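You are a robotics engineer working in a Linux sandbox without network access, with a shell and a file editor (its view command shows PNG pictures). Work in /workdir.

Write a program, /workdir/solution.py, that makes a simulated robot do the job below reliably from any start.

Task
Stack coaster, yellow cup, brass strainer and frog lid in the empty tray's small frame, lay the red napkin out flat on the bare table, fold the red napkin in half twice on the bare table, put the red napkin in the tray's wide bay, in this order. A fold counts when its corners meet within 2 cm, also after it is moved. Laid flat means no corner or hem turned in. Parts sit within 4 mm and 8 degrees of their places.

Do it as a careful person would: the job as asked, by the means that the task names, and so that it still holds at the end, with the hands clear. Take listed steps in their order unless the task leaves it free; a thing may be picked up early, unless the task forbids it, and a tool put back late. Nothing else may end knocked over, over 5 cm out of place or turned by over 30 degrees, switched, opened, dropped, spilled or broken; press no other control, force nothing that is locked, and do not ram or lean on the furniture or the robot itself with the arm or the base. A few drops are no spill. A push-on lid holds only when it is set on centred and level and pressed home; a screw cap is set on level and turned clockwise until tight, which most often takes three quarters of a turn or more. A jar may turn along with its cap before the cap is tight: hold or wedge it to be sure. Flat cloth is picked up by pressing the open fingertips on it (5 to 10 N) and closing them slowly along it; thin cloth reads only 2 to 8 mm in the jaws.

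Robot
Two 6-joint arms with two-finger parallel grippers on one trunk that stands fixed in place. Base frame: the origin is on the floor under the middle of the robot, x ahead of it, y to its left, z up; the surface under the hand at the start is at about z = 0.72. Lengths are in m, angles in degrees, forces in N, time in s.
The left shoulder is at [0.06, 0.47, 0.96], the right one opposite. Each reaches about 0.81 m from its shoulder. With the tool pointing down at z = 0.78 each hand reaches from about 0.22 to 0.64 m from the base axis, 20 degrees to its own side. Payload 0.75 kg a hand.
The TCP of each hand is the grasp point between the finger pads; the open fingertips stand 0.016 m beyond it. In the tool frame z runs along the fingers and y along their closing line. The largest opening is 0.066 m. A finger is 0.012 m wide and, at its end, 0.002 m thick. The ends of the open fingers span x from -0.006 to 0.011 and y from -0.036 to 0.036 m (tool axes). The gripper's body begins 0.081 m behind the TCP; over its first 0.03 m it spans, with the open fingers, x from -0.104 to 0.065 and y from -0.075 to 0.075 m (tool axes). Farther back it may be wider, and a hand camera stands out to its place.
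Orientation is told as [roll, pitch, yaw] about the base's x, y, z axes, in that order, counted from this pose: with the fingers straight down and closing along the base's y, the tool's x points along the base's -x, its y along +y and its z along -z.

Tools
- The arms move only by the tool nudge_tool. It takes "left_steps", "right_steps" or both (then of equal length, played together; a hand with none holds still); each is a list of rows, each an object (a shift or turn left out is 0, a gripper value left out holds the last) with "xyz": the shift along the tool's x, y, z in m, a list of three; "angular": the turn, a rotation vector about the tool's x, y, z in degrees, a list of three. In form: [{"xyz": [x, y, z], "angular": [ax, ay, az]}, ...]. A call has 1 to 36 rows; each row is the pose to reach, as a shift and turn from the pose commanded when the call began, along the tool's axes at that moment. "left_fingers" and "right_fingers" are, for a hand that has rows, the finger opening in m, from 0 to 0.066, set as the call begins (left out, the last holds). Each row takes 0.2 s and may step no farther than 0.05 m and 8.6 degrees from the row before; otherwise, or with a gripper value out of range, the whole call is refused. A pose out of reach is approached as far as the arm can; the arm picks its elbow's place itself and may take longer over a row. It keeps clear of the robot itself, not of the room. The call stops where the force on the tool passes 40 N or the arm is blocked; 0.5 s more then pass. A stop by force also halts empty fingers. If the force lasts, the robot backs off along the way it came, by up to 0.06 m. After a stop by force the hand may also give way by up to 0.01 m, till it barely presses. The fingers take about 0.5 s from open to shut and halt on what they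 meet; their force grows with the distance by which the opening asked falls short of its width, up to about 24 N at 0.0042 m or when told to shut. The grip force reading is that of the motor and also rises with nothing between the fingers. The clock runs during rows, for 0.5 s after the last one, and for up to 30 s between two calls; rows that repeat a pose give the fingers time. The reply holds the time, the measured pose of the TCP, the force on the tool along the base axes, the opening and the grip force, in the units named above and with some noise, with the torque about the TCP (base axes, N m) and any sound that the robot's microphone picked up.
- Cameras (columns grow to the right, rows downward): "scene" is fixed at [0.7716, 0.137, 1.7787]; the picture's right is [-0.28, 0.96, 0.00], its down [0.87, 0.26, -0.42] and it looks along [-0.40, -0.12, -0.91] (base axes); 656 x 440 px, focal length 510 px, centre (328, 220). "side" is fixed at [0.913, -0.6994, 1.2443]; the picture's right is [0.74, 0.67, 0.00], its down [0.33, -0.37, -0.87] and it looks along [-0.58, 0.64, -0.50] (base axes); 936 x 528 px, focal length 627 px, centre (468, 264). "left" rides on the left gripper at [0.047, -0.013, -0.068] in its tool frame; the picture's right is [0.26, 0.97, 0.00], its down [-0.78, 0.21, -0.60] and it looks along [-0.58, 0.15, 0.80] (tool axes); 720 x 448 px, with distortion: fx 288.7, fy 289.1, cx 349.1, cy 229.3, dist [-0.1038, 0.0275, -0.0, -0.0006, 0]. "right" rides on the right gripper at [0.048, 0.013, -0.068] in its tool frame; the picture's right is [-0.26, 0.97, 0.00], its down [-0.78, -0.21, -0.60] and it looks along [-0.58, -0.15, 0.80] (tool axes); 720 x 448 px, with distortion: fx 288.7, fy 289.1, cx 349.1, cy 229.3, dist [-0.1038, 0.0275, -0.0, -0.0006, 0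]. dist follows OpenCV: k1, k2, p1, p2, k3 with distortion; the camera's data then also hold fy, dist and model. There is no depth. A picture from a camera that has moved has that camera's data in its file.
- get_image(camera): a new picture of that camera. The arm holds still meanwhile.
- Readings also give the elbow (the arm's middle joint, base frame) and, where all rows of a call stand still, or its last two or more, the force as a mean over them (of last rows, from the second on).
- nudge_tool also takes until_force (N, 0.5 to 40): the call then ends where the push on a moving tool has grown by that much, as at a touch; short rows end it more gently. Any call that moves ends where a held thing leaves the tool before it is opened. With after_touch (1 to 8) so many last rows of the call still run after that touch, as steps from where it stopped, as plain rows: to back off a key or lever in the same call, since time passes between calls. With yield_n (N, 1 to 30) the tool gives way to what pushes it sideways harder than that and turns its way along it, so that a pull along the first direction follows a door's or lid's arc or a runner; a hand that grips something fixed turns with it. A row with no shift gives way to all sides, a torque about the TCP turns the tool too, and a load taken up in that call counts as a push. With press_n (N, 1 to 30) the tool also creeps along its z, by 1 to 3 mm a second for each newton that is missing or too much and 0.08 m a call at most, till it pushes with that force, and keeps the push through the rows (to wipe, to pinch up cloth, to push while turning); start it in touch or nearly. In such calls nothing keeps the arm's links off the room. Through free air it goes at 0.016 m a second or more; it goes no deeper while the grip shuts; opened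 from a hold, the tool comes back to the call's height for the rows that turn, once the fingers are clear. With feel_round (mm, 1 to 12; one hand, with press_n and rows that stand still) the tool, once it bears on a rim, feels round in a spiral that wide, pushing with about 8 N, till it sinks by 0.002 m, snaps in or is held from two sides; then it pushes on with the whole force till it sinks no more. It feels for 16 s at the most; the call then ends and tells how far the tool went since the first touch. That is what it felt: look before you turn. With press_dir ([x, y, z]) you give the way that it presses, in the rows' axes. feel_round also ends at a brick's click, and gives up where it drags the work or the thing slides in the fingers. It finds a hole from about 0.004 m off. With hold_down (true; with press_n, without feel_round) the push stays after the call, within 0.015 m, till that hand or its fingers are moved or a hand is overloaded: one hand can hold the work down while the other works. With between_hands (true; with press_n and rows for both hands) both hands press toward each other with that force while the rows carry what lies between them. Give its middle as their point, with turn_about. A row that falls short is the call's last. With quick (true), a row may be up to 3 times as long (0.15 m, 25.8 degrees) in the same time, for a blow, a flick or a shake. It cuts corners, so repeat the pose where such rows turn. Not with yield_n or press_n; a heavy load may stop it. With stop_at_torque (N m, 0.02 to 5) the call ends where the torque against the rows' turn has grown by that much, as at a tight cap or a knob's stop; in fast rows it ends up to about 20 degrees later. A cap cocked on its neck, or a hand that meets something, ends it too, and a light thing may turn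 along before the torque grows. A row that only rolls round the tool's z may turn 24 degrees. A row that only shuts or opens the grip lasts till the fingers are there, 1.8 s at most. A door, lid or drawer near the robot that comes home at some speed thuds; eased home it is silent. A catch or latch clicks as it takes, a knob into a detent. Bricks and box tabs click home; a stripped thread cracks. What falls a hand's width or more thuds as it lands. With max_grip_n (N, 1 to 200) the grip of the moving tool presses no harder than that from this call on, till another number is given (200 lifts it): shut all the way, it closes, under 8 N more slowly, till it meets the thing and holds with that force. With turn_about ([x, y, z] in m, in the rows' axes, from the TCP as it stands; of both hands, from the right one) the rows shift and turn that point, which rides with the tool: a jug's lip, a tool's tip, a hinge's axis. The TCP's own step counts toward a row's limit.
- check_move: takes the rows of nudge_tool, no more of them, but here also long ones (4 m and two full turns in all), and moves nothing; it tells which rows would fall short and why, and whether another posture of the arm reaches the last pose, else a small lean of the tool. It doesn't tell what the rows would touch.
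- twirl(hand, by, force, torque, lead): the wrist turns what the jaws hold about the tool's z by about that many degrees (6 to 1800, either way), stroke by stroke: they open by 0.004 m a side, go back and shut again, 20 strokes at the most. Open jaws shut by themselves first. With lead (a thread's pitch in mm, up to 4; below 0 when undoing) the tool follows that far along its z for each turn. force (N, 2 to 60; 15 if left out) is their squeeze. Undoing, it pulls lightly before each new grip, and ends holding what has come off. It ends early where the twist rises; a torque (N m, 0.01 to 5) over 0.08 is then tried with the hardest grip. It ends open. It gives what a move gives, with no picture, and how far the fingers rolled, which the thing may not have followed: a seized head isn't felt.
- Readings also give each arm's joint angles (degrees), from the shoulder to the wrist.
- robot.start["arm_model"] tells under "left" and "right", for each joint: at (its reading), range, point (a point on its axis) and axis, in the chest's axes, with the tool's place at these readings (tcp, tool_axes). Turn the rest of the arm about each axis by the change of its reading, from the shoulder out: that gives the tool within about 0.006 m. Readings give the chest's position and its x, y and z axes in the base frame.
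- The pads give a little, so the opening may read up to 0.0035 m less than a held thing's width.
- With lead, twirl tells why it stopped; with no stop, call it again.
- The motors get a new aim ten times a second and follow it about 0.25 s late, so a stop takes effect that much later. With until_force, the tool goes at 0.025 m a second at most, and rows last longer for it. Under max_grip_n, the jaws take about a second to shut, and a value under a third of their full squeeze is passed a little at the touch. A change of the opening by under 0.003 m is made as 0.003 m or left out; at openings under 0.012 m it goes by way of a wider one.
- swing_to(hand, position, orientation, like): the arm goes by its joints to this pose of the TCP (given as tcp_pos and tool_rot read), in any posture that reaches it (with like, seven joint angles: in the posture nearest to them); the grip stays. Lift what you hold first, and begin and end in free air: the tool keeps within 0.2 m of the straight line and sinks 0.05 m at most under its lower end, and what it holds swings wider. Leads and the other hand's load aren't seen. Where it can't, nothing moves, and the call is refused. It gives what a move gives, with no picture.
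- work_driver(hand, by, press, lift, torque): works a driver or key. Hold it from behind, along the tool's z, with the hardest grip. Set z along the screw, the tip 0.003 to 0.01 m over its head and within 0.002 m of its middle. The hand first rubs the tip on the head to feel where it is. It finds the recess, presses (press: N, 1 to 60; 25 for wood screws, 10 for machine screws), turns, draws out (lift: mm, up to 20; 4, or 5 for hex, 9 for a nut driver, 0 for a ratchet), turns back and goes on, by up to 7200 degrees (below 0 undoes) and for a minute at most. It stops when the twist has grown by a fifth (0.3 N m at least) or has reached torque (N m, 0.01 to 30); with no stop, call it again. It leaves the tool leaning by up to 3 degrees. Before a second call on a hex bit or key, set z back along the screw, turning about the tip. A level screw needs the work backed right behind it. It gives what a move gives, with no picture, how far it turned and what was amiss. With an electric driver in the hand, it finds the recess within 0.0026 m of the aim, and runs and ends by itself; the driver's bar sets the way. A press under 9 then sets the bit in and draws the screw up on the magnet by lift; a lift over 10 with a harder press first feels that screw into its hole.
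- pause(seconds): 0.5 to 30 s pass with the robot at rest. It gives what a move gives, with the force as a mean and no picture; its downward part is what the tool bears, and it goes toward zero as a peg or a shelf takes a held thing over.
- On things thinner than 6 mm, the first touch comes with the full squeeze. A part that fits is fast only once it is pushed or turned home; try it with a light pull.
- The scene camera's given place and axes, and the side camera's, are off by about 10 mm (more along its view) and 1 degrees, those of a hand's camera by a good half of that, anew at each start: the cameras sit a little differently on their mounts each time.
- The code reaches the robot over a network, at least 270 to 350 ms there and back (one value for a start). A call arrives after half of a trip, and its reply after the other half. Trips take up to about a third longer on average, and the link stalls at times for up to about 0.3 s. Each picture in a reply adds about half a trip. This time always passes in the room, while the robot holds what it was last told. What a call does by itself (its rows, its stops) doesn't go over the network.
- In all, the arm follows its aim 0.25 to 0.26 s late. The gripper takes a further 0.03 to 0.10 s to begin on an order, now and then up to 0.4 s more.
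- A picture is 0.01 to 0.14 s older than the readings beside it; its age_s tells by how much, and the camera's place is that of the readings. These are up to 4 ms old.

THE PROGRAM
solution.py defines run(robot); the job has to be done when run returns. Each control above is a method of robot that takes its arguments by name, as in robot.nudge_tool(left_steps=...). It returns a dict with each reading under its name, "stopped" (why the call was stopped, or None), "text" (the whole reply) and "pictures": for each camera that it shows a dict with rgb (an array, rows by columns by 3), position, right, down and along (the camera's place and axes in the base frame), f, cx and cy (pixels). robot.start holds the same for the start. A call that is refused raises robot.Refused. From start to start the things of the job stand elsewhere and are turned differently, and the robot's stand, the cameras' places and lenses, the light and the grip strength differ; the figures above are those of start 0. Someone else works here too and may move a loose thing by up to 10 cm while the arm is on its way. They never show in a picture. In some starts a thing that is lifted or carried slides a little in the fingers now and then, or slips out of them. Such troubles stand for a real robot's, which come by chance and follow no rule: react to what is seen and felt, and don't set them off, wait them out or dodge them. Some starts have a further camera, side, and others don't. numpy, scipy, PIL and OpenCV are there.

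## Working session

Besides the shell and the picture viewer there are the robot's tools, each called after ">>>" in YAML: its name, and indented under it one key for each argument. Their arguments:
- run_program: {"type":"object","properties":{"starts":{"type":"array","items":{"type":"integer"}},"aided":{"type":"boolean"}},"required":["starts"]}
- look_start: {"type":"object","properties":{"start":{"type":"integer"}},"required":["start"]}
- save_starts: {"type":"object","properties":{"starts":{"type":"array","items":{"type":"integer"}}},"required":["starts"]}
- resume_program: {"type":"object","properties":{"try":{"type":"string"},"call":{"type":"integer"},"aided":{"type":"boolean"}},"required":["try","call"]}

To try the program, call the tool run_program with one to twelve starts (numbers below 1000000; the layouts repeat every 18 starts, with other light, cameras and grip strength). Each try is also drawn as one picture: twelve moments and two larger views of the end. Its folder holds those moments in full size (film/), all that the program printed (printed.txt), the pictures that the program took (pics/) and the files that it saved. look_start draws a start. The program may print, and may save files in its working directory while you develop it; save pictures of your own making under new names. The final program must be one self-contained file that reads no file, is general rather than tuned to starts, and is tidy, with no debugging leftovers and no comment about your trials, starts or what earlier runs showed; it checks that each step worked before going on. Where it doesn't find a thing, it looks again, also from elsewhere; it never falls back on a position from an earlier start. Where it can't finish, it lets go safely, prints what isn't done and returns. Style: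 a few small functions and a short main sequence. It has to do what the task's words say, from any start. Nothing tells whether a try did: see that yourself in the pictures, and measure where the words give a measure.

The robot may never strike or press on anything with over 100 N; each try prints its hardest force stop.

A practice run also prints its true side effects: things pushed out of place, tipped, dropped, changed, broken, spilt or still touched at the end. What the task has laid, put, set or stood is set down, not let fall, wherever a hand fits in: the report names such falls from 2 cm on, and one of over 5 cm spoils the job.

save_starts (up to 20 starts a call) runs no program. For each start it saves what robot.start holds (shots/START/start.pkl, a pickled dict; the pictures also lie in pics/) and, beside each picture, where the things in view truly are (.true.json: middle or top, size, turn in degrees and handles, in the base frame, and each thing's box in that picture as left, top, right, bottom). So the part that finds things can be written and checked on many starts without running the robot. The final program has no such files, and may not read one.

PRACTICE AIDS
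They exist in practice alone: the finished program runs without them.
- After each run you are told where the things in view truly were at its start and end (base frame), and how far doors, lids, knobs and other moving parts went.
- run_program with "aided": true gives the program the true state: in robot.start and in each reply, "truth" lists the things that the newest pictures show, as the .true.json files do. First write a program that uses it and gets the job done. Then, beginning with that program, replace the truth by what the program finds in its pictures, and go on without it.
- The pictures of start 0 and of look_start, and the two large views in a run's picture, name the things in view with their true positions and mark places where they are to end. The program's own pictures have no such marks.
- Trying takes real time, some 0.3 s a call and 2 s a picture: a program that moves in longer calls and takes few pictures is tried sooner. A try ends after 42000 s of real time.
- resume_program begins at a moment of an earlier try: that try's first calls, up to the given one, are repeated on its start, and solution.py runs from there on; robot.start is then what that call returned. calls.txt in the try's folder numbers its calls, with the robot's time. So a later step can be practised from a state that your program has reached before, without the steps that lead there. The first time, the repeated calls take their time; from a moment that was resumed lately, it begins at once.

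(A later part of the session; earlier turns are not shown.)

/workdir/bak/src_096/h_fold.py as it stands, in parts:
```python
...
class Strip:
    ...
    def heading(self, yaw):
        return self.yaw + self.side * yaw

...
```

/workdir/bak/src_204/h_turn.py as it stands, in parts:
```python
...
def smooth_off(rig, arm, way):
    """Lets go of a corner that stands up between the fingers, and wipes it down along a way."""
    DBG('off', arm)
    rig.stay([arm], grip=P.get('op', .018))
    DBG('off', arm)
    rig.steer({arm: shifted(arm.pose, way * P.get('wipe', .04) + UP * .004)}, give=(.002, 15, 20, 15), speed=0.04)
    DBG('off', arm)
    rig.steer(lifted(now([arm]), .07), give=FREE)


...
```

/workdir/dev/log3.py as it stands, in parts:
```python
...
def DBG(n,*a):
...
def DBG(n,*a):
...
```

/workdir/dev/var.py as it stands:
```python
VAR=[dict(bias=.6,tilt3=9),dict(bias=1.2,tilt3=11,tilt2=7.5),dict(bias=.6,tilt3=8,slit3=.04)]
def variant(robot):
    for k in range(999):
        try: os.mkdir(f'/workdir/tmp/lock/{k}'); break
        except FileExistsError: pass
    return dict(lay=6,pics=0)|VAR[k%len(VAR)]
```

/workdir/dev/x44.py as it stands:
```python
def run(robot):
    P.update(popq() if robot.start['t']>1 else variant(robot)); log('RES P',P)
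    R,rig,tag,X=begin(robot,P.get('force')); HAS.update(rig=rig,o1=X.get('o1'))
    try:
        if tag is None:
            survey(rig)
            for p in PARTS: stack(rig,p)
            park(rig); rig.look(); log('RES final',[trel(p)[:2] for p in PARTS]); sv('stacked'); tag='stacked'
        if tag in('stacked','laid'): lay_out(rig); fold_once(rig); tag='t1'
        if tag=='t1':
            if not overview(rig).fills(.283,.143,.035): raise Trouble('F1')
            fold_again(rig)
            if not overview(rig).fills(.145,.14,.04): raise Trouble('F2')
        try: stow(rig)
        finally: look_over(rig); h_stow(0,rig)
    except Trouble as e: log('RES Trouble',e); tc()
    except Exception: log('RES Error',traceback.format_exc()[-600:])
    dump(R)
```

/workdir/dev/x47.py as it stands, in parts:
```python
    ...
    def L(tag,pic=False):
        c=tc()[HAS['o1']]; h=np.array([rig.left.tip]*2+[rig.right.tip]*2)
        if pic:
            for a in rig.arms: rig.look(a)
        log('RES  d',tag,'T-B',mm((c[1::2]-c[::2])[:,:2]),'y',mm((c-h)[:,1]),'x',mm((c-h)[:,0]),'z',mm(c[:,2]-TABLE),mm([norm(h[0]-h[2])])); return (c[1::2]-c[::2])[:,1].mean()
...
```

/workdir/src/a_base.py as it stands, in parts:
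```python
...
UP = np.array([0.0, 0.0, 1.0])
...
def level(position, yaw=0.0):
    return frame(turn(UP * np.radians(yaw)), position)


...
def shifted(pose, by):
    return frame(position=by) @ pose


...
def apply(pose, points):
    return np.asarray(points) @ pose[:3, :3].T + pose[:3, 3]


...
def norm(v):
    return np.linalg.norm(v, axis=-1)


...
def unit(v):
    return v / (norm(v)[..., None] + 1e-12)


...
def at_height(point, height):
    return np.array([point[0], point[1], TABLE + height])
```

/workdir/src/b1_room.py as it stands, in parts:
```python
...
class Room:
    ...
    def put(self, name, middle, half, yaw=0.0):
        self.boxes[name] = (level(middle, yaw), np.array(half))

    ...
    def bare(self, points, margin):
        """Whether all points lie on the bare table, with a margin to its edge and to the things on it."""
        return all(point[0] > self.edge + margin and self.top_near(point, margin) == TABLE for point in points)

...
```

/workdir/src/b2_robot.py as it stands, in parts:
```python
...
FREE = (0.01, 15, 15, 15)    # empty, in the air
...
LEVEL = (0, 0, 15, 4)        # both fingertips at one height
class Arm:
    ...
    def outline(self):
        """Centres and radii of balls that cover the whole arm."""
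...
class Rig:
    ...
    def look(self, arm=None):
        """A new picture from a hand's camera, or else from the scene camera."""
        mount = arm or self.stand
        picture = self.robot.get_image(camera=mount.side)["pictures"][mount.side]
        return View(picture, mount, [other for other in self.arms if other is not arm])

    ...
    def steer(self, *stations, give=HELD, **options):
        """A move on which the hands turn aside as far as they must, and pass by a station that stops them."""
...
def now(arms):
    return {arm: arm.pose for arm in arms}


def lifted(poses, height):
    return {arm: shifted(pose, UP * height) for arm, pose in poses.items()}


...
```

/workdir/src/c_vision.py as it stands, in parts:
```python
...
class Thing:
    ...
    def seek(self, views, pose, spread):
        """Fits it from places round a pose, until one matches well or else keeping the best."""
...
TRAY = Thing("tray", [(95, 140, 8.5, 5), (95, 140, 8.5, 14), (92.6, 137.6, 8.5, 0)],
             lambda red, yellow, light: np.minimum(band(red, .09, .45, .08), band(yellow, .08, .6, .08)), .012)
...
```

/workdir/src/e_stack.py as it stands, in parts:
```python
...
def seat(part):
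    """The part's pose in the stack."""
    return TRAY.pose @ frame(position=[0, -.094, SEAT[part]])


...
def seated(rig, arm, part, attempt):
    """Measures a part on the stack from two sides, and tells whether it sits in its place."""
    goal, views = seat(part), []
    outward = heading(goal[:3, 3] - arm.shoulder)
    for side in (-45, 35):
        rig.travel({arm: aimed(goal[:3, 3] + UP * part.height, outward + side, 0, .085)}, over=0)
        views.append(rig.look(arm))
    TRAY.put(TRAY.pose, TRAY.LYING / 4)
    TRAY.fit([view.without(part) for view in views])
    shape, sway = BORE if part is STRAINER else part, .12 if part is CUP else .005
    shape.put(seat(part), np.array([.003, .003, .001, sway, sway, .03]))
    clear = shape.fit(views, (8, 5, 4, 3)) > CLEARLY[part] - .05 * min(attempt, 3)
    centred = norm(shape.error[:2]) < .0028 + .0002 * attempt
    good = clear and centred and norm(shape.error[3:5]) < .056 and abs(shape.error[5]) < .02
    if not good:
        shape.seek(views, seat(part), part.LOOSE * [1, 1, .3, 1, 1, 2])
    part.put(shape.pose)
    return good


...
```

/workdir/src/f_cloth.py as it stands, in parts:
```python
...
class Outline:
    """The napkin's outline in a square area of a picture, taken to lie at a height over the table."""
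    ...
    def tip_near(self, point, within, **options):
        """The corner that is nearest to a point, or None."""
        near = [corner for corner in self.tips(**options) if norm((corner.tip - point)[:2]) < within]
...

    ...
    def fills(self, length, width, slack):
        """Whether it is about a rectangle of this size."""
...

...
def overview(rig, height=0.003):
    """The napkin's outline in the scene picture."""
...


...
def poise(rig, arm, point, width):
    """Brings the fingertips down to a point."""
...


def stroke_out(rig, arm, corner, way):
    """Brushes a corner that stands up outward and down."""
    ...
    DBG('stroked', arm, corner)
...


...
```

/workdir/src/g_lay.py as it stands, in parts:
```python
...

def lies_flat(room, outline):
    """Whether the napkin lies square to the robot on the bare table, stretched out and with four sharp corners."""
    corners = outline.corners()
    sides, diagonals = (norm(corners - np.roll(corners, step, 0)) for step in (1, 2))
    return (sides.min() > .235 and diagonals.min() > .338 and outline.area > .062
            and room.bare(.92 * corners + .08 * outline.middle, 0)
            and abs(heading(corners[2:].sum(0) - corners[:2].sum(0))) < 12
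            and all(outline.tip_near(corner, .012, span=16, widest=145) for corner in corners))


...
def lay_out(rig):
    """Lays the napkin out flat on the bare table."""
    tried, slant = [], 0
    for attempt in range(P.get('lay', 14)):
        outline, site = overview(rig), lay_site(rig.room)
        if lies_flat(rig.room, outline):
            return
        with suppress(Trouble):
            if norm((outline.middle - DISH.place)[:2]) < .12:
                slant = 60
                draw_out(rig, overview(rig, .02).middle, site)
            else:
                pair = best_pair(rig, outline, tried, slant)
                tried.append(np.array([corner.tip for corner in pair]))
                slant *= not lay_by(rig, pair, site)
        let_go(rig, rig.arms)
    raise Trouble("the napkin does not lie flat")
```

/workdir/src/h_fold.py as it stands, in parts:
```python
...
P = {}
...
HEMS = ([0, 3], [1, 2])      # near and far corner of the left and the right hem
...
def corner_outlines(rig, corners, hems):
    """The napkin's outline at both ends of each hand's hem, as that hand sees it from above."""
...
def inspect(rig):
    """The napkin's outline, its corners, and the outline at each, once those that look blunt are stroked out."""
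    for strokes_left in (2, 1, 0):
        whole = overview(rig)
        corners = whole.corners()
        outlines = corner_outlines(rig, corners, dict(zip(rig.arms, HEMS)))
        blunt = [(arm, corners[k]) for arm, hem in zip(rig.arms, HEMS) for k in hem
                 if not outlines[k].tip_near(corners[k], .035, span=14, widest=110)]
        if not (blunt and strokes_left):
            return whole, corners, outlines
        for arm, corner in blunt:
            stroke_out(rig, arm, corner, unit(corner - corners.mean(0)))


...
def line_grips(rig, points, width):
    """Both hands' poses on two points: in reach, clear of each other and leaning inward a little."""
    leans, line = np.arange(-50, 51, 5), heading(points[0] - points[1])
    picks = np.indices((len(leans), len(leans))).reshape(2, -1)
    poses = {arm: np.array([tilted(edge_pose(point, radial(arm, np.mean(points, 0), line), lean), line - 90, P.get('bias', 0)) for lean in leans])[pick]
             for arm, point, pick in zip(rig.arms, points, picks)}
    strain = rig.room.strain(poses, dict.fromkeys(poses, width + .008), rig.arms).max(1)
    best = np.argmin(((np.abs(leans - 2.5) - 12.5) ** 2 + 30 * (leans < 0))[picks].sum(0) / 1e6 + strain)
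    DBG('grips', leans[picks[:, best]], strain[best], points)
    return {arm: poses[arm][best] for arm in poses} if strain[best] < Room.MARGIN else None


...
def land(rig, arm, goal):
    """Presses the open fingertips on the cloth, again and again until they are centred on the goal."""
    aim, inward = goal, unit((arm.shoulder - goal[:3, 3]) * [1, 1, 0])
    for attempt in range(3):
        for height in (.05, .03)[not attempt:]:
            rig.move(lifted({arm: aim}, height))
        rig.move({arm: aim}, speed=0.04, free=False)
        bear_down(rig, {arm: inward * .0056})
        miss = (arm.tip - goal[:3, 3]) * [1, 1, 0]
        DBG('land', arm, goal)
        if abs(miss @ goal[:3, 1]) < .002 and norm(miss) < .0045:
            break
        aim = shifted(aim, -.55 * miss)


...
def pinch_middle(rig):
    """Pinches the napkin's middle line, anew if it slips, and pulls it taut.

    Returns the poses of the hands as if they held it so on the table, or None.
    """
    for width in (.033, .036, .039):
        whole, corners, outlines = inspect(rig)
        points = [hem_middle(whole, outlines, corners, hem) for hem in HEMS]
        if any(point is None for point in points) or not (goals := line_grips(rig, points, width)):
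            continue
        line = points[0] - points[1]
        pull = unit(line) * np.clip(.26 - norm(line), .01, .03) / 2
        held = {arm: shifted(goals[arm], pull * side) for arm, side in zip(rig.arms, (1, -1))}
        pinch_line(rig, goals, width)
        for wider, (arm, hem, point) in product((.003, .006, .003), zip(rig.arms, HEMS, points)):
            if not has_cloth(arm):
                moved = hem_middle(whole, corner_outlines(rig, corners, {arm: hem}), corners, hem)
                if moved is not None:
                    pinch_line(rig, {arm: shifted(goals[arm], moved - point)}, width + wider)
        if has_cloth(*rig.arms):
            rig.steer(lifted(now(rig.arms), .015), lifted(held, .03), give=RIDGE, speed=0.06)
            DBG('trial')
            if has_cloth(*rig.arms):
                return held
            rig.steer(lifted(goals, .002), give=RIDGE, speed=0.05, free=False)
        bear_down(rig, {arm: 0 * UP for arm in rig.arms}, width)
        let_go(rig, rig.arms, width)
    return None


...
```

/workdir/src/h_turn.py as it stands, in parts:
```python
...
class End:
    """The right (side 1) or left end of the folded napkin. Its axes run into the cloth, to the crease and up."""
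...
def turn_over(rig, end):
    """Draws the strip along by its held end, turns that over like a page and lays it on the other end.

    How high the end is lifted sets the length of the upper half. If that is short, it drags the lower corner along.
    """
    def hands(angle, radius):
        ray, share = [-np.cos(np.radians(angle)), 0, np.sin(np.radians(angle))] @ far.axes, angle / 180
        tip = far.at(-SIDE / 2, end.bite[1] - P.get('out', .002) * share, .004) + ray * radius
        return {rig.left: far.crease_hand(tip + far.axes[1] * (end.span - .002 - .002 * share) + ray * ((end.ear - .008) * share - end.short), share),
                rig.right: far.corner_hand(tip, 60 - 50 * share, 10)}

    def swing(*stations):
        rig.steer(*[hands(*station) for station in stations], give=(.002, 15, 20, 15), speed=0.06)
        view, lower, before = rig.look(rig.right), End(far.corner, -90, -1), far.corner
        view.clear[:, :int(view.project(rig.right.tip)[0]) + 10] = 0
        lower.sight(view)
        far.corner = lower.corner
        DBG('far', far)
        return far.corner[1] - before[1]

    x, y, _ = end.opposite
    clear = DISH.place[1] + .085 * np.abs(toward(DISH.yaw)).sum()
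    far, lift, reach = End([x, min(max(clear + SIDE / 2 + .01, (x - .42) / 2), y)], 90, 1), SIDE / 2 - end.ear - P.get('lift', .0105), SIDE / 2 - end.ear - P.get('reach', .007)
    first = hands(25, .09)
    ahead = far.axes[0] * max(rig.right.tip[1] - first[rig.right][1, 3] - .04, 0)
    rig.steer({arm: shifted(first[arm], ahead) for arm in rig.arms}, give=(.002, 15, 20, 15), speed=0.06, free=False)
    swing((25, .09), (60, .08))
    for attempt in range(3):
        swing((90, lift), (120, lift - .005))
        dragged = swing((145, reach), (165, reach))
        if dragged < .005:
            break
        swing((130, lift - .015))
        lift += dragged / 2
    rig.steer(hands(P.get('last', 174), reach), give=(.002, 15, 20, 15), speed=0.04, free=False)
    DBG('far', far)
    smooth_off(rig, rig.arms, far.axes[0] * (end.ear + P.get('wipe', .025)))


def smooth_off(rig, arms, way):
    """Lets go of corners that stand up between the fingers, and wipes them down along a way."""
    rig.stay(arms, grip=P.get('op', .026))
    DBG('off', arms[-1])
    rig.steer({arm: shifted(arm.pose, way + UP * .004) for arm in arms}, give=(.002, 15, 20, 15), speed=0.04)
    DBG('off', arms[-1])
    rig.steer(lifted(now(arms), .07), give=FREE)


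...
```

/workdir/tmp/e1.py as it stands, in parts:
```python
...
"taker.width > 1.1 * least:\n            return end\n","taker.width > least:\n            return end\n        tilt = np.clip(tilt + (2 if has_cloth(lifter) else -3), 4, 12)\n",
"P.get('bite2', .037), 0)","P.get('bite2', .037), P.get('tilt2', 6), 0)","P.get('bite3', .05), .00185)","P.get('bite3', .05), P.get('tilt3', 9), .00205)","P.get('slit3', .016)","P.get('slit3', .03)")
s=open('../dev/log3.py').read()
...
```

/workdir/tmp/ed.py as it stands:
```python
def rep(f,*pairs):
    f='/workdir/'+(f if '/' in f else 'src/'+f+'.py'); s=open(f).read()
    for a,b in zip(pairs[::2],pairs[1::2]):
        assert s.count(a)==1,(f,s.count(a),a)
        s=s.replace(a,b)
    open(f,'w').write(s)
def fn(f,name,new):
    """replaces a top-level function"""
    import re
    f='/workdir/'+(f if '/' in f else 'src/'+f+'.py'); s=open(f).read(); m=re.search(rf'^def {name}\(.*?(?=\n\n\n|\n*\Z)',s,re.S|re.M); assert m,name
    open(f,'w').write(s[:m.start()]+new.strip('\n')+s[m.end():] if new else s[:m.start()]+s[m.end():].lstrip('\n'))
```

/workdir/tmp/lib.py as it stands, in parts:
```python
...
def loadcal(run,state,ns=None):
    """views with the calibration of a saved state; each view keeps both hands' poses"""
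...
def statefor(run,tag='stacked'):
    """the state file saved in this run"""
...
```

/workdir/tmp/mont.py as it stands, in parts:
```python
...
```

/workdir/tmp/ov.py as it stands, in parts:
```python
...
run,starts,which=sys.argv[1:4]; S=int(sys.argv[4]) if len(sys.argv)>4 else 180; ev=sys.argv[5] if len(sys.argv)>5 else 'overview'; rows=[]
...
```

View /workdir/tmp/v.png

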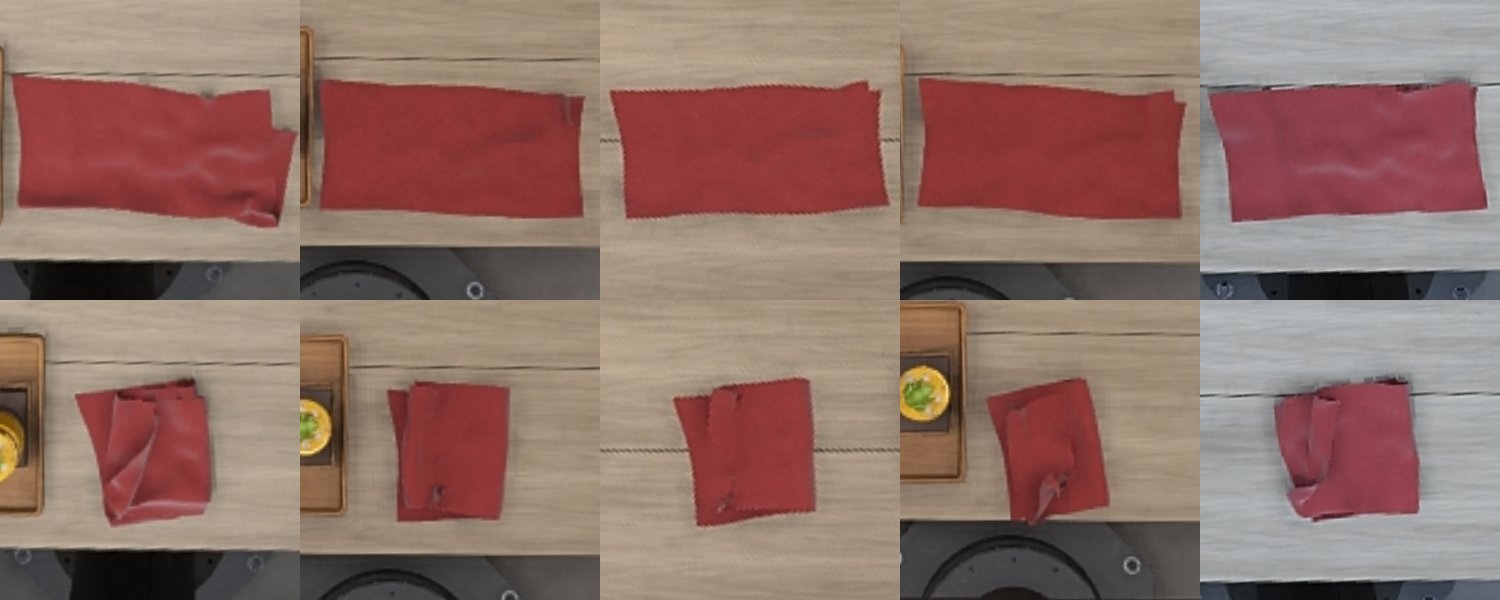

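```bash
cd /workdir/tmp; cat > e227.py <<'E'
from ed import *
rep('e_stack','''        shape.seek(views, seat(part), part.LOOSE * [1, 1, .3, 1, 1, 2])
    part.put(shape.pose)
''','''        shape.seek(views, seat(part), part.LOOSE * [1, 1, .3, 1, 1, 2])
    part.put(level(apply(shape.pose, UP * part.height) - UP * part.height, shape.yaw))
''')
rep('h_turn','''    How high the end is lifted sets the length of the upper half. If that is short, it drags the lower corner along.
''','''    How high the end is lifted sets the length of the upper half.
''','''        view, lower, before = rig.look(rig.right), End(far.corner, -90, -1), far.corner
''','''        view, lower = rig.look(rig.right), End(far.corner, -90, -1)
''','''        return far.corner[1] - before[1]
''','','''    for attempt in range(3):
        swing((90, lift), (120, lift - .005))
        dragged = swing((145, reach), (165, reach))
        if dragged < .005:
            break
        swing((130, lift - .015))
        lift += dragged / 2
''','''    swing((90, lift), (120, lift - .005))
    swing((145, reach), (165, reach))
''',"P.get('wipe', .025)","P.get('wipe', .04)",
'''    rig.steer({arm: shifted(arm.pose, way + UP * .004) for arm in arms}, give=(.002, 15, 20, 15), speed=0.04)
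''','''    rig.steer(*[{arm: shifted(arm.pose, way * share + UP * rise) for arm in arms} for share, rise in P.get('arc', ((1, 0),))],
              give=(.002, 15, 20, 15), speed=0.04)
''',"P.get('tilt2', 6)","P.get('tilt2', 7.5)","P.get('tilt3', 9)","P.get('tilt3', 11)","4, 12)","4, 13)")
rep('h_fold',"P.get('bias', 0)","P.get('bias', .8)","((np.abs(leans - 2.5) - 12.5) ** 2 + 30 * (leans < 0))","((np.abs(leans) - 15) ** 2 + 30 * (leans < 0) + 500 * (np.abs(leans) < 15))",
'''        whole, corners, outlines = inspect(rig)
''','''        whole = overview(rig)
        corners = whole.corners()
        outlines = corner_outlines(rig, corners, dict(zip(rig.arms, HEMS)))
''')
fn('h_fold','inspect','')
fn('f_cloth','stroke_out','''def stroke_out(rig, start, end):
    """Brushes low over a corner that is turned in, and so turns it out."""
    arm = min(rig.arms, key=lambda arm: norm(end - arm.shoulder))
    poise(rig, arm, at_height(start, .007), .02)
    rig.steer({arm: shifted(arm.pose, at_height(end, .004) - arm.tip)}, give=LEVEL, speed=0.04, free=False)
    DBG('stroked', arm, end)
    rig.steer(lifted(now([arm]), .05), give=FREE)
''')
fn('g_lay','lies_flat','''def lies_open(room, outline):
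    """Whether the napkin lies stretched out on the bare table, square to the robot."""
    corners = outline.corners()
    return (outline.fills(.28, .27, .02) and outline.area > .062 and room.bare(.92 * corners + .08 * outline.middle, 0)
            and abs(heading(corners[2:].sum(0) - corners[:2].sum(0))) < 12)


def dog_ear(outline):
    """The fold of a corner of the open napkin that is turned in, and where that corner belongs; or None."""
    corners = outline.corners()
    for corner, ahead, across, behind in (np.roll(corners, step, 0) for step in range(4)):
        place = across + unit(ahead + behind - 2 * across) * .385
        fold = outline.rim[np.argmin(norm(outline.rim - place))]
        if not outline.tip_near(corner, .012, span=16, widest=145 if norm(fold - across) > .338 else 110):
            return fold, place
    return None
''')
rep('g_lay','''        if lies_flat(rig.room, outline):
            return
        with suppress(Trouble):
            if norm''','''        is_open, ear = lies_open(rig.room, outline), dog_ear(outline)
        if is_open and not ear:
            return
        with suppress(Trouble):
            if is_open and next(strokes) % 3 < 2:
                stroke_out(rig, ear[0] - unit(ear[1] - ear[0]) * .055, ear[1])
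            elif norm''','tried, slant = [], 0','tried, slant, strokes = [], 0, count()')
E
python3 e227.py; cd ..; grep -n "lies_flat\|inspect" dev/*.py src/*.py | head; cat b.sh; grep -n "^$" -c src/h_fold.py; sed -n '/^def corner_outlines/,/^def hem_middle/p' src/h_fold.py | tail -6; cat dev/log3.py | cut -c1-200 | head -70
```

```text
#!/bin/sh
cd /workdir; rm -rf tmp/lock; mkdir tmp/lock; ./build.sh dev/st.py dev/pt.py dev/log3.py dev/var.py dev/x44.py "$@"
39
        for arm, k in zip(hems, ends):
            outlines[k] = Outline(rig.look(arm), .6 * corners[k] + .4 * corners.mean(0), .14)
    return outlines


def hem_middle(whole, outlines, corners, hem):
def h_draw(r,rig,heap,site): c=tc(); log('RES heap',mm(c-site),tn())
wrapfn('draw_out',h_draw)
def rectof(o):
    (_,wh,a)=cv2.minAreaRect(o.rim[:,:2].astype(np.float32)); c=o.corners(); return mm(sorted(wh)),round(wrap(a,90)),round(o.area/wh[0]/wh[1],2),mm(norm(c-np.roll(c,1,0)))
_lo=look_over
def look_over(rig): HAS['view']=_lo(rig); return HAS['view']
def h_over(r,rig,h=None):
    HAS['ol']=r; log('RES  overview',round(r.area,4),*rectof(r),tn())
wrapfn('overview',h_over)
def h_close(r,rig,a,tip,inward):
    c=tc(False); log('RES  close',a.side[0],r and (nearest(c,r[0]),mm(r[0]-c[nearest(c,r[0])]),round(inward),round(r[1]),round(r[2])))
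wrapfn('close_up',h_close)
def h_sweep(r,rig,a,g):
    c=tc(); log('RES  sweep',r,a.side[0],a.width,show(g),mm(a.tip-g[:3,3]),[mm((p-a.tip)@a.pose[:3,:3]) for p in c if norm(p-a.tip)<.05])
wrapfn('sweep',h_sweep)
def h_str(r,rig,k): c=tc(); log('RES  straight',r and (mm(r[0]-k[0])[:2],round(k[1]),round(r[1]),round(r[2])),mm([norm(c[1]-c[2])]),rig.right.width)
wrapfn('straighten',h_str)
def h_spread(r,rig,site,half): c=tc(); log('RES  spread',*sides(c),mm(c[:,2]-TABLE),tn(),half,[a.width for a in rig.arms])
wrapfn('spread',h_spread)
def sv(t,**X):
    save(HAS['rig'],t,o1=HAS.get('o1'),**X)
    if P.get('stop')==t: raise Trouble('stop')
def h_lay(r,rig):
    r=HAS['ol'].corners(); c=tc(False); o=[nearest(c,p) for p in r]; HAS['o1']=[o[k] for k in (0,3,1,2)]; c=c[o]
    log('RES laid',o,mm(norm(c-np.roll(c,1,0))),mm(norm(c-np.roll(c,2,0))[:2]),mm(c[:,2]-TABLE),tn()); shot()
TOPS=[]
def top(view,mid,h=.003,r=.16):
    x,y=np.meshgrid(np.arange(r,-r,-r/150),np.arange(r,-r,-r/150),indexing='ij'); pts=np.dstack([x+mid[0],y+mid[1],0*x+TABLE+h])
    im=sample(view.rgb,view.project(pts)).copy(); TOPS.append(im); cv2.imwrite(f'top{len(TOPS):02d}.png',im[...,::-1])
def shot(): top(HAS['view'],HAS['ol'].middle)
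def mtilt(a): return round(float(np.degrees(np.arcsin(a.pose[2,1]))),1)
def DBG(n,*a):
    rig=HAS['rig']
    if n=='before':
        goals,w=a; ax=unit(list(goals.values())[0][:3,1]*[1,1,0]); HAS['ax']=ax=ax*np.sign(ax[0]+ax[1]); c=HAS['c0']=tc(); L,R_=rig.arms; HAS['tl']={x:[mtilt(x)] for x in rig.arms}
        HAS['own']=own=(L,L,R_,R_); log('RES  before',mm([(c[i]-goals.get(x,x.pose)[:3,3])@ax for i,x in zip(HAS['o1'],own)]))
    if n=='stage':
        for x in rig.arms: HAS['tl'][x].append(mtilt(x))
        log('RES   st',[mm((x.tip-g[:3,3])@g[:3,:2]) for x,g in a[0].items()])
    if n=='land': log('RES   land',a[0].side[0],mm((a[0].tip-a[1][:3,3])@a[1][:3,:3]),mtilt(a[0]))
    if n=='eased': log('RES  eased',[mm((x.tip-p[:3,3])@level([0,0,0],heading(p[:3,1])-90)[:3,:3]) for x,p in a[0].items()],[x.width for x in a[0]]); pics(rig,*a[0])
    if n=='trial': log('RES  trial',[x.width for x in rig.arms])
    if n=='grips': log('RES  grips',mm(tc(False)[:,2]-TABLE),a[0],mm([a[1],norm(a[2][0]-a[2][1])]))
    if n=='down': HAS['end']=a[0]; c=tc()[HAS['o1']]; log('RES  down',a[0][:2].round(3),mm((c[1::2]-c[::2])[:,:2]),mm([norm(rig.left.tip-rig.right.tip)]),[show(x.pose) for x in rig.arms],[x.width for 
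def h_f1(r,rig):
    c=tc(); o=HAS['o1']; log('RES F1',r,'T-B left',mm(c[o[1]]-c[o[0]]),'right',mm(c[o[3]]-c[o[2]])); shot()
def h_pl(r,rig,goals,*_):
    c=tc(); ax=HAS['ax']; o=HAS['o1']; log('RES  tilts',*HAS['tl'].values())
    log('RES pinch',[round(a.width*1000,1) for a in rig.arms],'hand',mm([(a.tip-g[:3,3])@ax for a,g in goals.items()]),'moved',mm((c-HAS['c0'])[o]@ax),'now',mm([(c[i]-x.tip)@ax for i,x in zip(o,HAS['o
wrapfn('pinch_line',h_pl)
_DBG=DBG
def EU(end,p): return mm(np.asarray(p)@end.axes.T)
def O4(c): o=HAS['o1']; return c[[o[0],o[1],o[3],o[2]]]   # bottom to top in the packet
def held_idx(end): return slice(2,4) if end.side>0 else slice(0,4)
def pics(rig,*arms):
    if P.get('pics',1):
        for a in arms: SPY[0].get_image(camera=a.side)
def DBG(n,*a):
    rig=HAS['rig']; _DBG(n,*a)
    if n=='end': end=a[0]; c=HAS['c0']=O4(tc()); log('RES end',end.side,mm(end.corner[:2]),round(end.yaw),EU(end,c-end.corner))
    if n=='stroked': c=tc(); log('RES  stroked',a[0].side,mm(a[0].tip-at_height(a[1],0)),mm(c[nearest(c,a[1])]-at_height(a[1],0)),mm(c[:,2]-TABLE))
    if n=='pressed': log('RES  pressed',a[0].side[0],mm((a[0].tip-a[1][:3,3])@a[1][:3,:3]),mtilt(a[0]))
    if n=='release': c=tc(); log('RES  release',show(a[0].pose),mm([a[0].tip[2]-TABLE]),inhand(a[0],c[nearest(c,a[0].tip)]),*sides(c))
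    if n=='hang':
        c=tc()[HAS['o1']]; h=np.array([rig.left.tip]*2+[rig.right.tip]*2)
        log('RES  hang T-B',mm((c[1::2]-c[::2])[:,:2]),'y',mm((c-h)[:,1]),'x',mm((c-h)[:,0]),'z',mm(c[:,2]-TABLE),mm([norm(h[0]-h[2])]))
    if n=='closing': HAS.setdefault('cl',[]).append((mm(a[0].tip-TRAY.place),mtilt(a[0]))); pics(rig,a[0])
    if n=='pulled': c=tc(False); log('RES  pulled',round(a[1]),a[0] and (nearest(c,a[0][0]),mm(a[0][0]-c[nearest(c,a[0][0])]),round(a[0][1]),round(a[0][2])),mm([norm(c[1]-c[2]),c[1][0]-rig.room.edge])
    if n=='crease': log('RES  crease',EU(a[0],a[1]-a[0].corner)[:2])
    if n=='pinched': end,A=a; c=O4(tc()); log('RES  pinched',A.width,show(A.pose),EU(end,A.tip-end.corner),'moved',EU(end,(c-HAS['c0'])[held_idx(end)]),[(EU(end,np.array(t)/1000+TRAY.place-end.corner)
```

```bash
cd /workdir; for d in runs/*; do s=${d##*start}; n=${d:5:3}; if [ $((s%18)) = 7 ] && [ $((10#$n)) -ge 186 ]; then echo $d $(grep -m1 'RES P' $d/dev.txt | cut -c7-90); grep 'RES heap\|RES  spread\|RES laid\|RES  pulled\|RES  sweep\|Trouble' $d/dev.txt | head -6| sed 's/, /,/g;s/^RES *//' | cut -c1-130; fi; done; python3 - <<'E'
import subprocess,cv2,numpy as np
I=[]
for r,s in (('217','187'),('218','205'),('219','223'),('222','259')):
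    subprocess.run(['python3','tmp/ov.py',r,s,'1 2 3 4 5','300'],cwd='/workdir'); I.append(cv2.imread('/workdir/tmp/v.png'))
cv2.imwrite('/workdir/tmp/v.png',np.vstack(I))
E
```

```text
runs/203_start79 {'b1': 0.001, 'span': 0.008}
heap [[100,7,1],[33,-60,1],[160,-190,1],[225,-37,32]] (0.38,0.764)
sweep True [('r',0.0051,'hd-254 t15>106',[1,4,-2],[[18,2,-23]])]
sweep True [('l',0.0012,'hd-11 t30>-11',[1,-7,0],[[27,5,-18]])]
spread (array([261.,262.,256.,273.]),array([381.,364.])) (0.86,0.747)
spread (array([261.,263.,257.,276.]),array([381.,367.])) (0.86,0.747)
spread (array([262.,264.,257.,276.]),array([380.,368.])) (0.87,0.748)
runs/204_start97 {'b1': 0}
heap [[118,93,2],[114,-61,1],[169,-104,1],[225,48,3]] (0.35,0.76)
sweep True [('r',0.0015,'hd-257 t10>103',[2,1,-2],[[11,0,-12]])]
sweep True [('l',0.0019,'hd-77 t10>-77',[-2,-5,-1],[[21,2,-11]])]
lay_out Trouble the napkin does not lie flat
Trouble the napkin does not lie flat
runs/208_start115 {'b1': -0.001, 'w1': 0.031, 'lay': 9}
heap [[205,40,1],[136,-35,0],[97,-121,1],[190,31,1]] (0.3,0.778)
sweep Trouble no clear way for the arms
sweep Trouble no clear way for the arms
sweep Trouble no clear way for the arms
sweep Trouble no clear way for the arms
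sweep Trouble no clear way for the arms
runs/213_start133 {'lay': 8, 'pics': 0, 'tilt': 5}
heap [[91,93,4],[80,-33,1],[173,-102,1],[244,54,16]] (0.36,0.757)
sweep False [('l',0.0031,'hd3 t10>3',[12,3,1],[[4,-2,2]]),('r',0.0,'hd-253 t10>107',[24,-24,6],[[-18,37,10]])]
sweep True [('l',0.0034,'hd-99 t5>81',[6,0,0],[[-8,-30,-10]]),('r',0.0028,'hd2 t10>2',[7,4,2],[[-6,-10,5]])]
spread [182.  39. 239. 160.] [219. 222.] [13,1,1,5] (0.39,0.766) 0.0887169383661383 [0.0031,0.0028]
sweep True [('l',0.0017,'hd-140 t10>-140',[2,-2,-1],[[12,3,-12]]),('r',0.0028,'hd-68 t20>112',[0,7,-2],[[-6,-21,-33]])]
spread [ 95. 149. 249. 178.] [227. 219.] [34,4,1,24] (0.42,0.784) 0.085 [0.0017,0.0028]
runs/214_start151 {'lay': 8, 'pics': 0, 'tilt': 6, 'bl': 0.025, 'br': 0.017, 'ws': 0}
heap [[87,84,12],[55,-67,1],[200,-126,1],[225,39,24]] (0.41,0.759)
sweep False [('l',0.0,'hd50 t20>-130',[-4,0,11],[[12,-2,16]]),('r',0.0,'hd-243 t10>117',[0,-5,11],[[7,-4,10]])]
sweep True [('l',0.0026,'hd10 t20>10',[2,-6,3],[[19,-6,0]]),('r',0.0015,'hd-243 t10>117',[3,2,-1],[[3,-1,-10]])]
spread [237. 249. 265. 255.] [370. 340.] [12,18,21,6] (0.86,0.747) 0.121 [0.002,0.0014]
sweep True [('l',0.0019,'hd71 t20>-109',[3,-4,2],[[19,-1,-5]]),('r',0.0019,'hd-250 t40>110',[0,5,0],[[4,-2,-12]])]
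spread [273. 250. 238. 259.] [366. 354.] [4,1,28,29] (0.85,0.759) 0.121 [0.0019,0.0019]
runs/217_start187 {'lay': 8, 'pics': 0, 'tilt': 6, 'br': 0.015}
heap [[73,82,9],[110,-74,1],[188,-103,1],[163,100,1]] (0.35,0.769)
sweep True r 0.0016 hd-243 t10>117 [0,0,-2] [[8,-3,-2]]
sweep True r 0.0018 hd24 t10>24 [-1,0,-2] [[-42,9,6]]
sweep True l 0.0014 hd-61 t5>-61 [-12,-5,-1] [[5,0,-22]]
spread [225. 116. 264. 202.] [339. 199.] [29,1,1,1] (0.56,0.759) 0.121 [0.0014,0.0018]
sweep True r 0.0017 hd14 t10>14 [-1,1,-3] []
runs/218_start205 {'lay': 6, 'pics': 0, 'tilt': 3.5, 'dt': 1}
heap [[202,116,1],[50,-23,1],[213,-84,1],[185,46,1]] (0.33,0.755)
sweep True r 0.0021 hd-252 t25>108 [0,0,-1] [[15,-3,-3]]
pulled -40 (1,[-8,9,2],8,88) [207,94] [[203,83],[59,-87],[233,-193],[238,-20]]
pulled -40 (1,[-16,14,2],11,98) [190,119] [[221,20],[84,-143],[237,-250],[243,-109]]
pulled -40 (1,[-15,15,2],3,94) [202,123] [[215,-7],[88,-189],[254,-298],[264,-120]]
heap [[215,-7,1],[88,-189,1],[251,-295,5],[264,-120,3]] (0.5,0.757)
runs/219_start223 {'lay': 6, 'pics': 0, 'sh': 0.5, 'tilt': 5, 'taut': 0.258}
heap [[201,116,1],[27,-20,10],[202,-107,1],[177,77,1]] (0.4,0.758)
sweep True r 0.0015 hd-238 t10>122 [-2,-2,-2] [[8,-3,-6]]
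pulled -40 (1,[4,-1,2],-8,92) [263,45] [[202,117],[10,-26],[214,-186],[224,3]]
sweep True l 0.0019 hd-8 t35>-8 [-1,-3,0] [[18,5,-12]]
spread [262. 263. 247. 253.] [388. 335.] [1,21,17,16] (0.91,0.741) 0.121 [0.0019,0.0015]
laid [1,2,3,0] [271,264,249,254] [341,390] [4,6,16,1] (0.93,0.736)
runs/222_start259 {'lay': 6, 'pics': 0, 'f1': 3, 'rise': 0, 'fm': 3}
heap [[192,86,1],[69,-50,1],[196,-115,1],[214,68,1]] (0.36,0.756)
sweep True r 0.0018 hd-248 t10>112 [-2,-2,-1] [[8,-3,-2]]
pulled -40 (1,[-21,10,2],24,101) [177,120] [[192,85],[85,-121],[237,-205],[255,9]]
sweep True l 0.0037 hd-6 t45>-6 [1,-4,2] [[9,-13,5]]
spread [231. 218. 262. 152.] [319. 293.] [1,7,17,20] (0.73,0.747) 0.121 [0.0044,0.0013]
sweep True r 0.0018 hd61 t10>61 [3,-4,-2] [[8,0,-9]]
```

View /workdir/tmp/v.png

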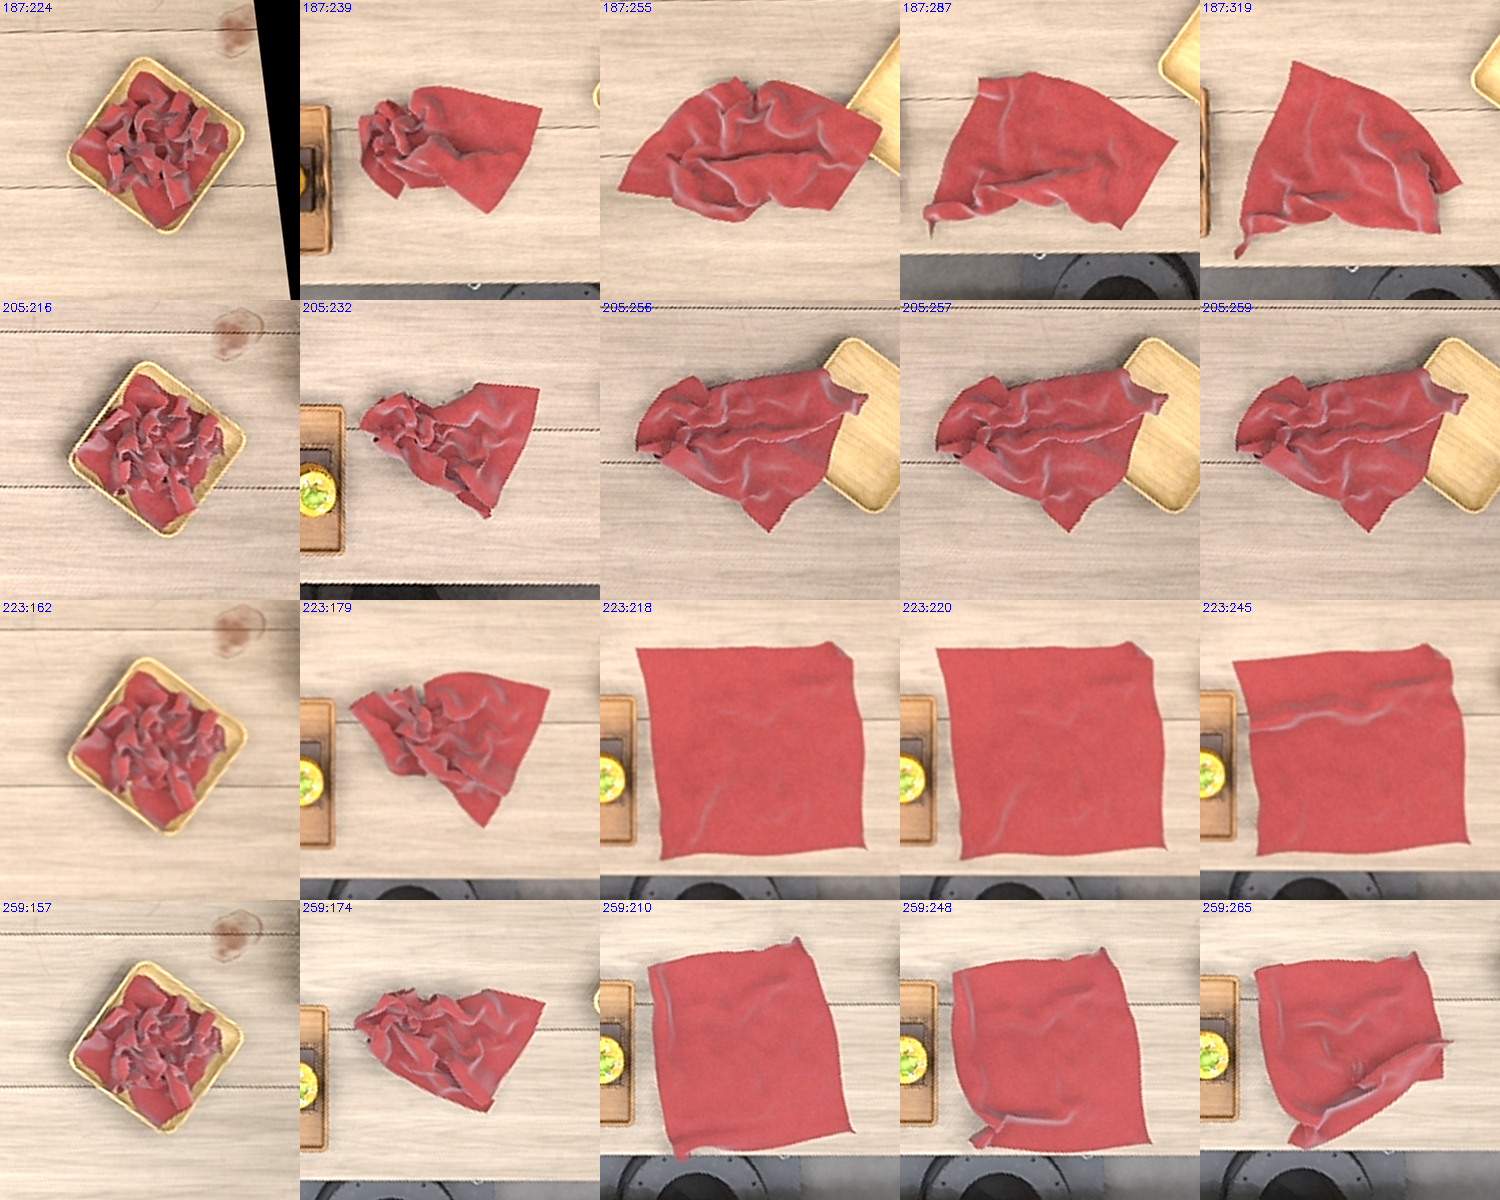

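```bash
cd /workdir; cat > tmp/lo.py <<'E'
from lib import *
import re
for d in sorted(glob.glob('runs/21[7-9]_*')+glob.glob('runs/22[1-9]_*')):
    try: L=open(d+'/dev.txt').read().split('\n')
    except: continue
    sp=[i for i,l in enumerate(L) if re.match(r'RES +spread',l)]; ns=[]
    for i in sp:
        q=[int(l.split()[0][1:]) for l in L[i:] if re.match(r'#\d+ pic.*scene',l)]
        if q: ns.append(q[0])
    if not ns: continue
    try: rig,V=loadcal(d,statefor(d),ns)
    except Exception as e: continue
    for v,i in zip(V,sp):
        o=Outline(v, np.array([rig.room.edge + .2, TRAY.place[1] - .3]), 0.5, .003); c=o.corners(); size=np.array(sorted(cv2.minAreaRect(o.rim[:, :2].astype(np.float32))[1]))
        nxt=[l for l in L[i+1:] if re.match(r'RES +(laid|hem|Trouble)',l)][0]; laid='laid' in nxt
        op,e=lies_open(rig.room,o),dog_ear(o)
        if not(laid and op and not e) or min(norm(c-np.roll(c,2,0)))<.356: print(d[5:],v.n,op,e and ((e[1]-e[0])*1000).round()[:2],(size*1000).round(),round(o.area,4),(norm(c-np.roll(c,2,0))[:2]*1000).round(),nxt[4:75] if laid else L[i][5:50])
E
python3 tmp/lo.py
```

```text
217_start186 249 True [-6. 60.] [275. 285.] 0.0658 [340. 361.] laid [1, 2, 3, 0] [266, 265, 271, 273] [370, 390] [2, 8, 4, 3] (0.93, 0
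217_start187 250 False None [197. 321.] 0.0417 [334. 262.] spread [225. 116. 264. 202.] [339. 199.] [29,
217_start187 280 False None [235. 257.] 0.0409 [285. 286.] spread [237.  66. 268. 251.] [294. 210.] [28,
217_start187 304 False [ 71. 118.] [223. 252.] 0.0372 [254. 262.] spread [241.  64. 266. 264.] [298. 213.] [21,
217_start187 335 False [-228.   50.] [206. 227.] 0.0256 [210. 240.] spread [204. 185. 265. 259.] [259.  86.] [23,
217_start187 366 False [ 58. 147.] [214. 231.] 0.0264 [239. 227.] spread [212. 198. 266. 264.] [260.  73.] [21,
217_start187 398 False [120. 136.] [204. 227.] 0.0265 [238. 235.] spread [216. 201. 261. 260.] [260.  64.] [29,
217_start188 220 True [-42.  42.] [265. 281.] 0.0633 [326. 362.] laid [1, 2, 3, 0] [270, 271, 264, 274] [376, 387] [7, 4, 8, 6] (0.94, 0
217_start189 303 False [-61.  40.] [267. 281.] 0.0624 [322. 347.] laid [1, 2, 3, 0] [266, 253, 272, 271] [370, 381] [6, 1, 6, 5] (0.92, 0
217_start190 230 True [-62.  29.] [268. 281.] 0.0644 [325. 359.] laid [1, 2, 3, 0] [266, 268, 269, 273] [377, 384] [3, 8, 1, 8] (0.94, 0
217_start191 215 True [-18.  49.] [266. 281.] 0.0636 [338. 348.] laid [1, 2, 3, 0] [267, 263, 269, 269] [368, 387] [13, 8, 4, 5] (0.92, 
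217_start193 278 True [-16.  48.] [262. 279.] 0.0629 [338. 340.] laid [1, 2, 3, 0] [267, 261, 264, 278] [373, 384] [6, 5, 1, 2] (0.93, 0
217_start194 187 True [-27.  49.] [269. 285.] 0.064 [331. 355.] laid [1, 2, 3, 0] [266, 261, 271, 270] [365, 389] [1, 9, 1, 3] (0.93, 0
217_start195 223 False [-44.  44.] [255. 278.] 0.0615 [322. 354.] laid [1, 2, 3, 0] [266, 265, 266, 268] [367, 386] [5, 10, 8, 5] (0.91, 
217_start196 213 True [-45.  67.] [260. 284.] 0.0647 [302. 364.] laid [1, 2, 3, 0] [274, 266, 248, 253] [342, 391] [7, 8, 29, 6] (0.95, 
217_start196 226 True None [269. 282.] 0.0687 [345. 377.] laid [1, 2, 3, 0] [274, 266, 248, 253] [342, 391] [7, 8, 29, 6] (0.95, 
218_start198 204 True [-20.  45.] [267. 282.] 0.0636 [339. 349.] laid [1, 2, 3, 0] [271, 270, 272, 272] [375, 392] [9, 1, 3, 5] (0.95, 0
218_start200 194 True [-26.  40.] [265. 271.] 0.0646 [339. 352.] laid [1, 2, 3, 0] [267, 263, 270, 268] [372, 384] [12, 5, 1, 4] (0.93, 
218_start201 219 True [-18.  61.] [265. 279.] 0.0638 [328. 350.] laid [1, 2, 3, 0] [268, 253, 259, 265] [350, 389] [1, 13, 9, 3] (0.92, 
218_start201 233 True None [266. 281.] 0.0674 [349. 375.] laid [1, 2, 3, 0] [268, 253, 259, 265] [350, 389] [1, 13, 9, 3] (0.92, 
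218_start203 187 True [-43.  31.] [274. 279.] 0.0649 [332. 369.] laid [1, 2, 3, 0] [263, 264, 270, 274] [370, 387] [1, 1, 3, 4] (0.95, 0
218_start204 188 True [-49.  40.] [271. 284.] 0.0645 [322. 365.] laid [1, 2, 3, 0] [266, 264, 270, 267] [363, 390] [1, 1, 19, 3] (0.95, 
218_start209 181 True [-37.  33.] [269. 282.] 0.065 [336. 365.] laid [1, 2, 3, 0] [271, 265, 268, 272] [374, 386] [4, 7, 4, 6] (0.93, 0
218_start210 245 True [-13.  47.] [257. 275.] 0.0633 [342. 350.] laid [1, 2, 3, 0] [274, 258, 269, 272] [375, 384] [6, 13, 4, 1] (0.92, 
218_start212 193 True [-50.  41.] [264. 272.] 0.0642 [342. 336.] laid [0, 1, 2, 3] [263, 254, 271, 272] [373, 376] [23, 1, 1, 2] (0.92, 
218_start214 202 True [-24.  38.] [269. 282.] 0.067 [342. 362.] laid [1, 2, 3, 0] [270, 266, 274, 270] [375, 389] [9, 8, 1, 4] (0.95, 0
218_start215 187 True [-21.  46.] [263. 281.] 0.0654 [338. 356.] laid [1, 2, 3, 0] [267, 269, 269, 270] [371, 389] [6, 1, 1, 6] (0.95, 0
219_start223 184 True None [268. 283.] 0.0681 [348. 377.] laid [1, 2, 3, 0] [271, 264, 249, 254] [341, 390] [4, 6, 16, 1] (0.93, 
219_start226 255 True None [269. 280.] 0.0675 [354. 372.] laid [1, 2, 3, 0] [257, 269, 259, 270] [364, 381] [2, 1, 3, 5] (0.92, 0
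221_start243 273 True None [267. 283.] 0.0673 [353. 372.] laid [1, 2, 3, 0] [253, 266, 269, 272] [364, 385] [1, 11, 9, 8] (0.93, 
221_start248 192 True None [267. 283.] 0.0674 [344. 380.] laid [1, 2, 3, 0] [268, 259, 255, 260] [347, 388] [1, 11, 25, 4] (0.92,
222_start257 202 False None [168. 327.] 0.0312 [290. 346.] spread [246. 252.  91. 100.] [ 45. 341.] [6, 
222_start257 243 False [-159.   -0.] [200. 297.] 0.0431 [268. 292.] spread [252. 177. 228.  74.] [154. 307.] [3, 
222_start259 179 False None [241. 266.] 0.0585 [329. 337.] spread [231. 218. 262. 152.] [319. 293.] [1, 
222_start259 214 False None [243. 260.] 0.056 [307. 337.] spread [220. 241. 246. 154.] [304. 301.] [1, 
222_start259 264 False [-81.   1.] [246. 251.] 0.0469 [306. 321.] spread [249. 238. 120. 258.] [296. 307.] [1, 
223_start271 322 False [ -85. -174.] [180. 249.] 0.0263 [291. 210.] spread [259. 258. 172. 191.] [ 19. 310.] [16,
224_start283 217 True None [269. 276.] 0.0664 [354. 375.] laid [1, 2, 3, 0] [272, 253, 266, 270] [361, 388] [1, 13, 1, 3] (0.91, 
224_start287 195 True None [270. 283.] 0.0694 [355. 380.] laid [1, 2, 3, 0] [271, 269, 258, 260] [357, 389] [4, 1, 24, 4] (0.95, 
225_start293 263 True None [265. 280.] 0.067 [355. 366.] laid [1, 2, 3, 0] [266, 268, 262, 260] [361, 386] [12, 5, 12, 4] (0.91,
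225_start294 316 True None [272. 284.] 0.0693 [353. 378.] laid [1, 2, 3, 0] [268, 264, 260, 262] [355, 389] [13, 7, 10, 4] (0.94,
226_start300 231 True [ 37. -37.] [271. 282.] 0.0686 [334. 379.] spread [257. 261. 232. 225.] [377. 308.] [9, 
226_start300 261 True [ 35. -36.] [271. 283.] 0.0686 [335. 378.] spread [263. 265. 236. 230.] [385. 312.] [9, 
226_start300 290 True [ 37. -36.] [271. 277.] 0.0675 [333. 374.] spread [268. 259. 234. 230.] [385. 310.] [8, 
```

```bash
cd /workdir; sed -i '1s/.*/VAR=[dict(arc=((1,-.001),)),dict(arc=((.3,.011),(.75,0),(1,-.002)))]/' dev/var.py; ./b.sh; python3 -m pyflakes solution.py 2>/dev/null | head -5; python3 -c "import solution"; mkdir -p bak/src_227; cp src/* bak/src_227
```

```text
2257 solution.py
```

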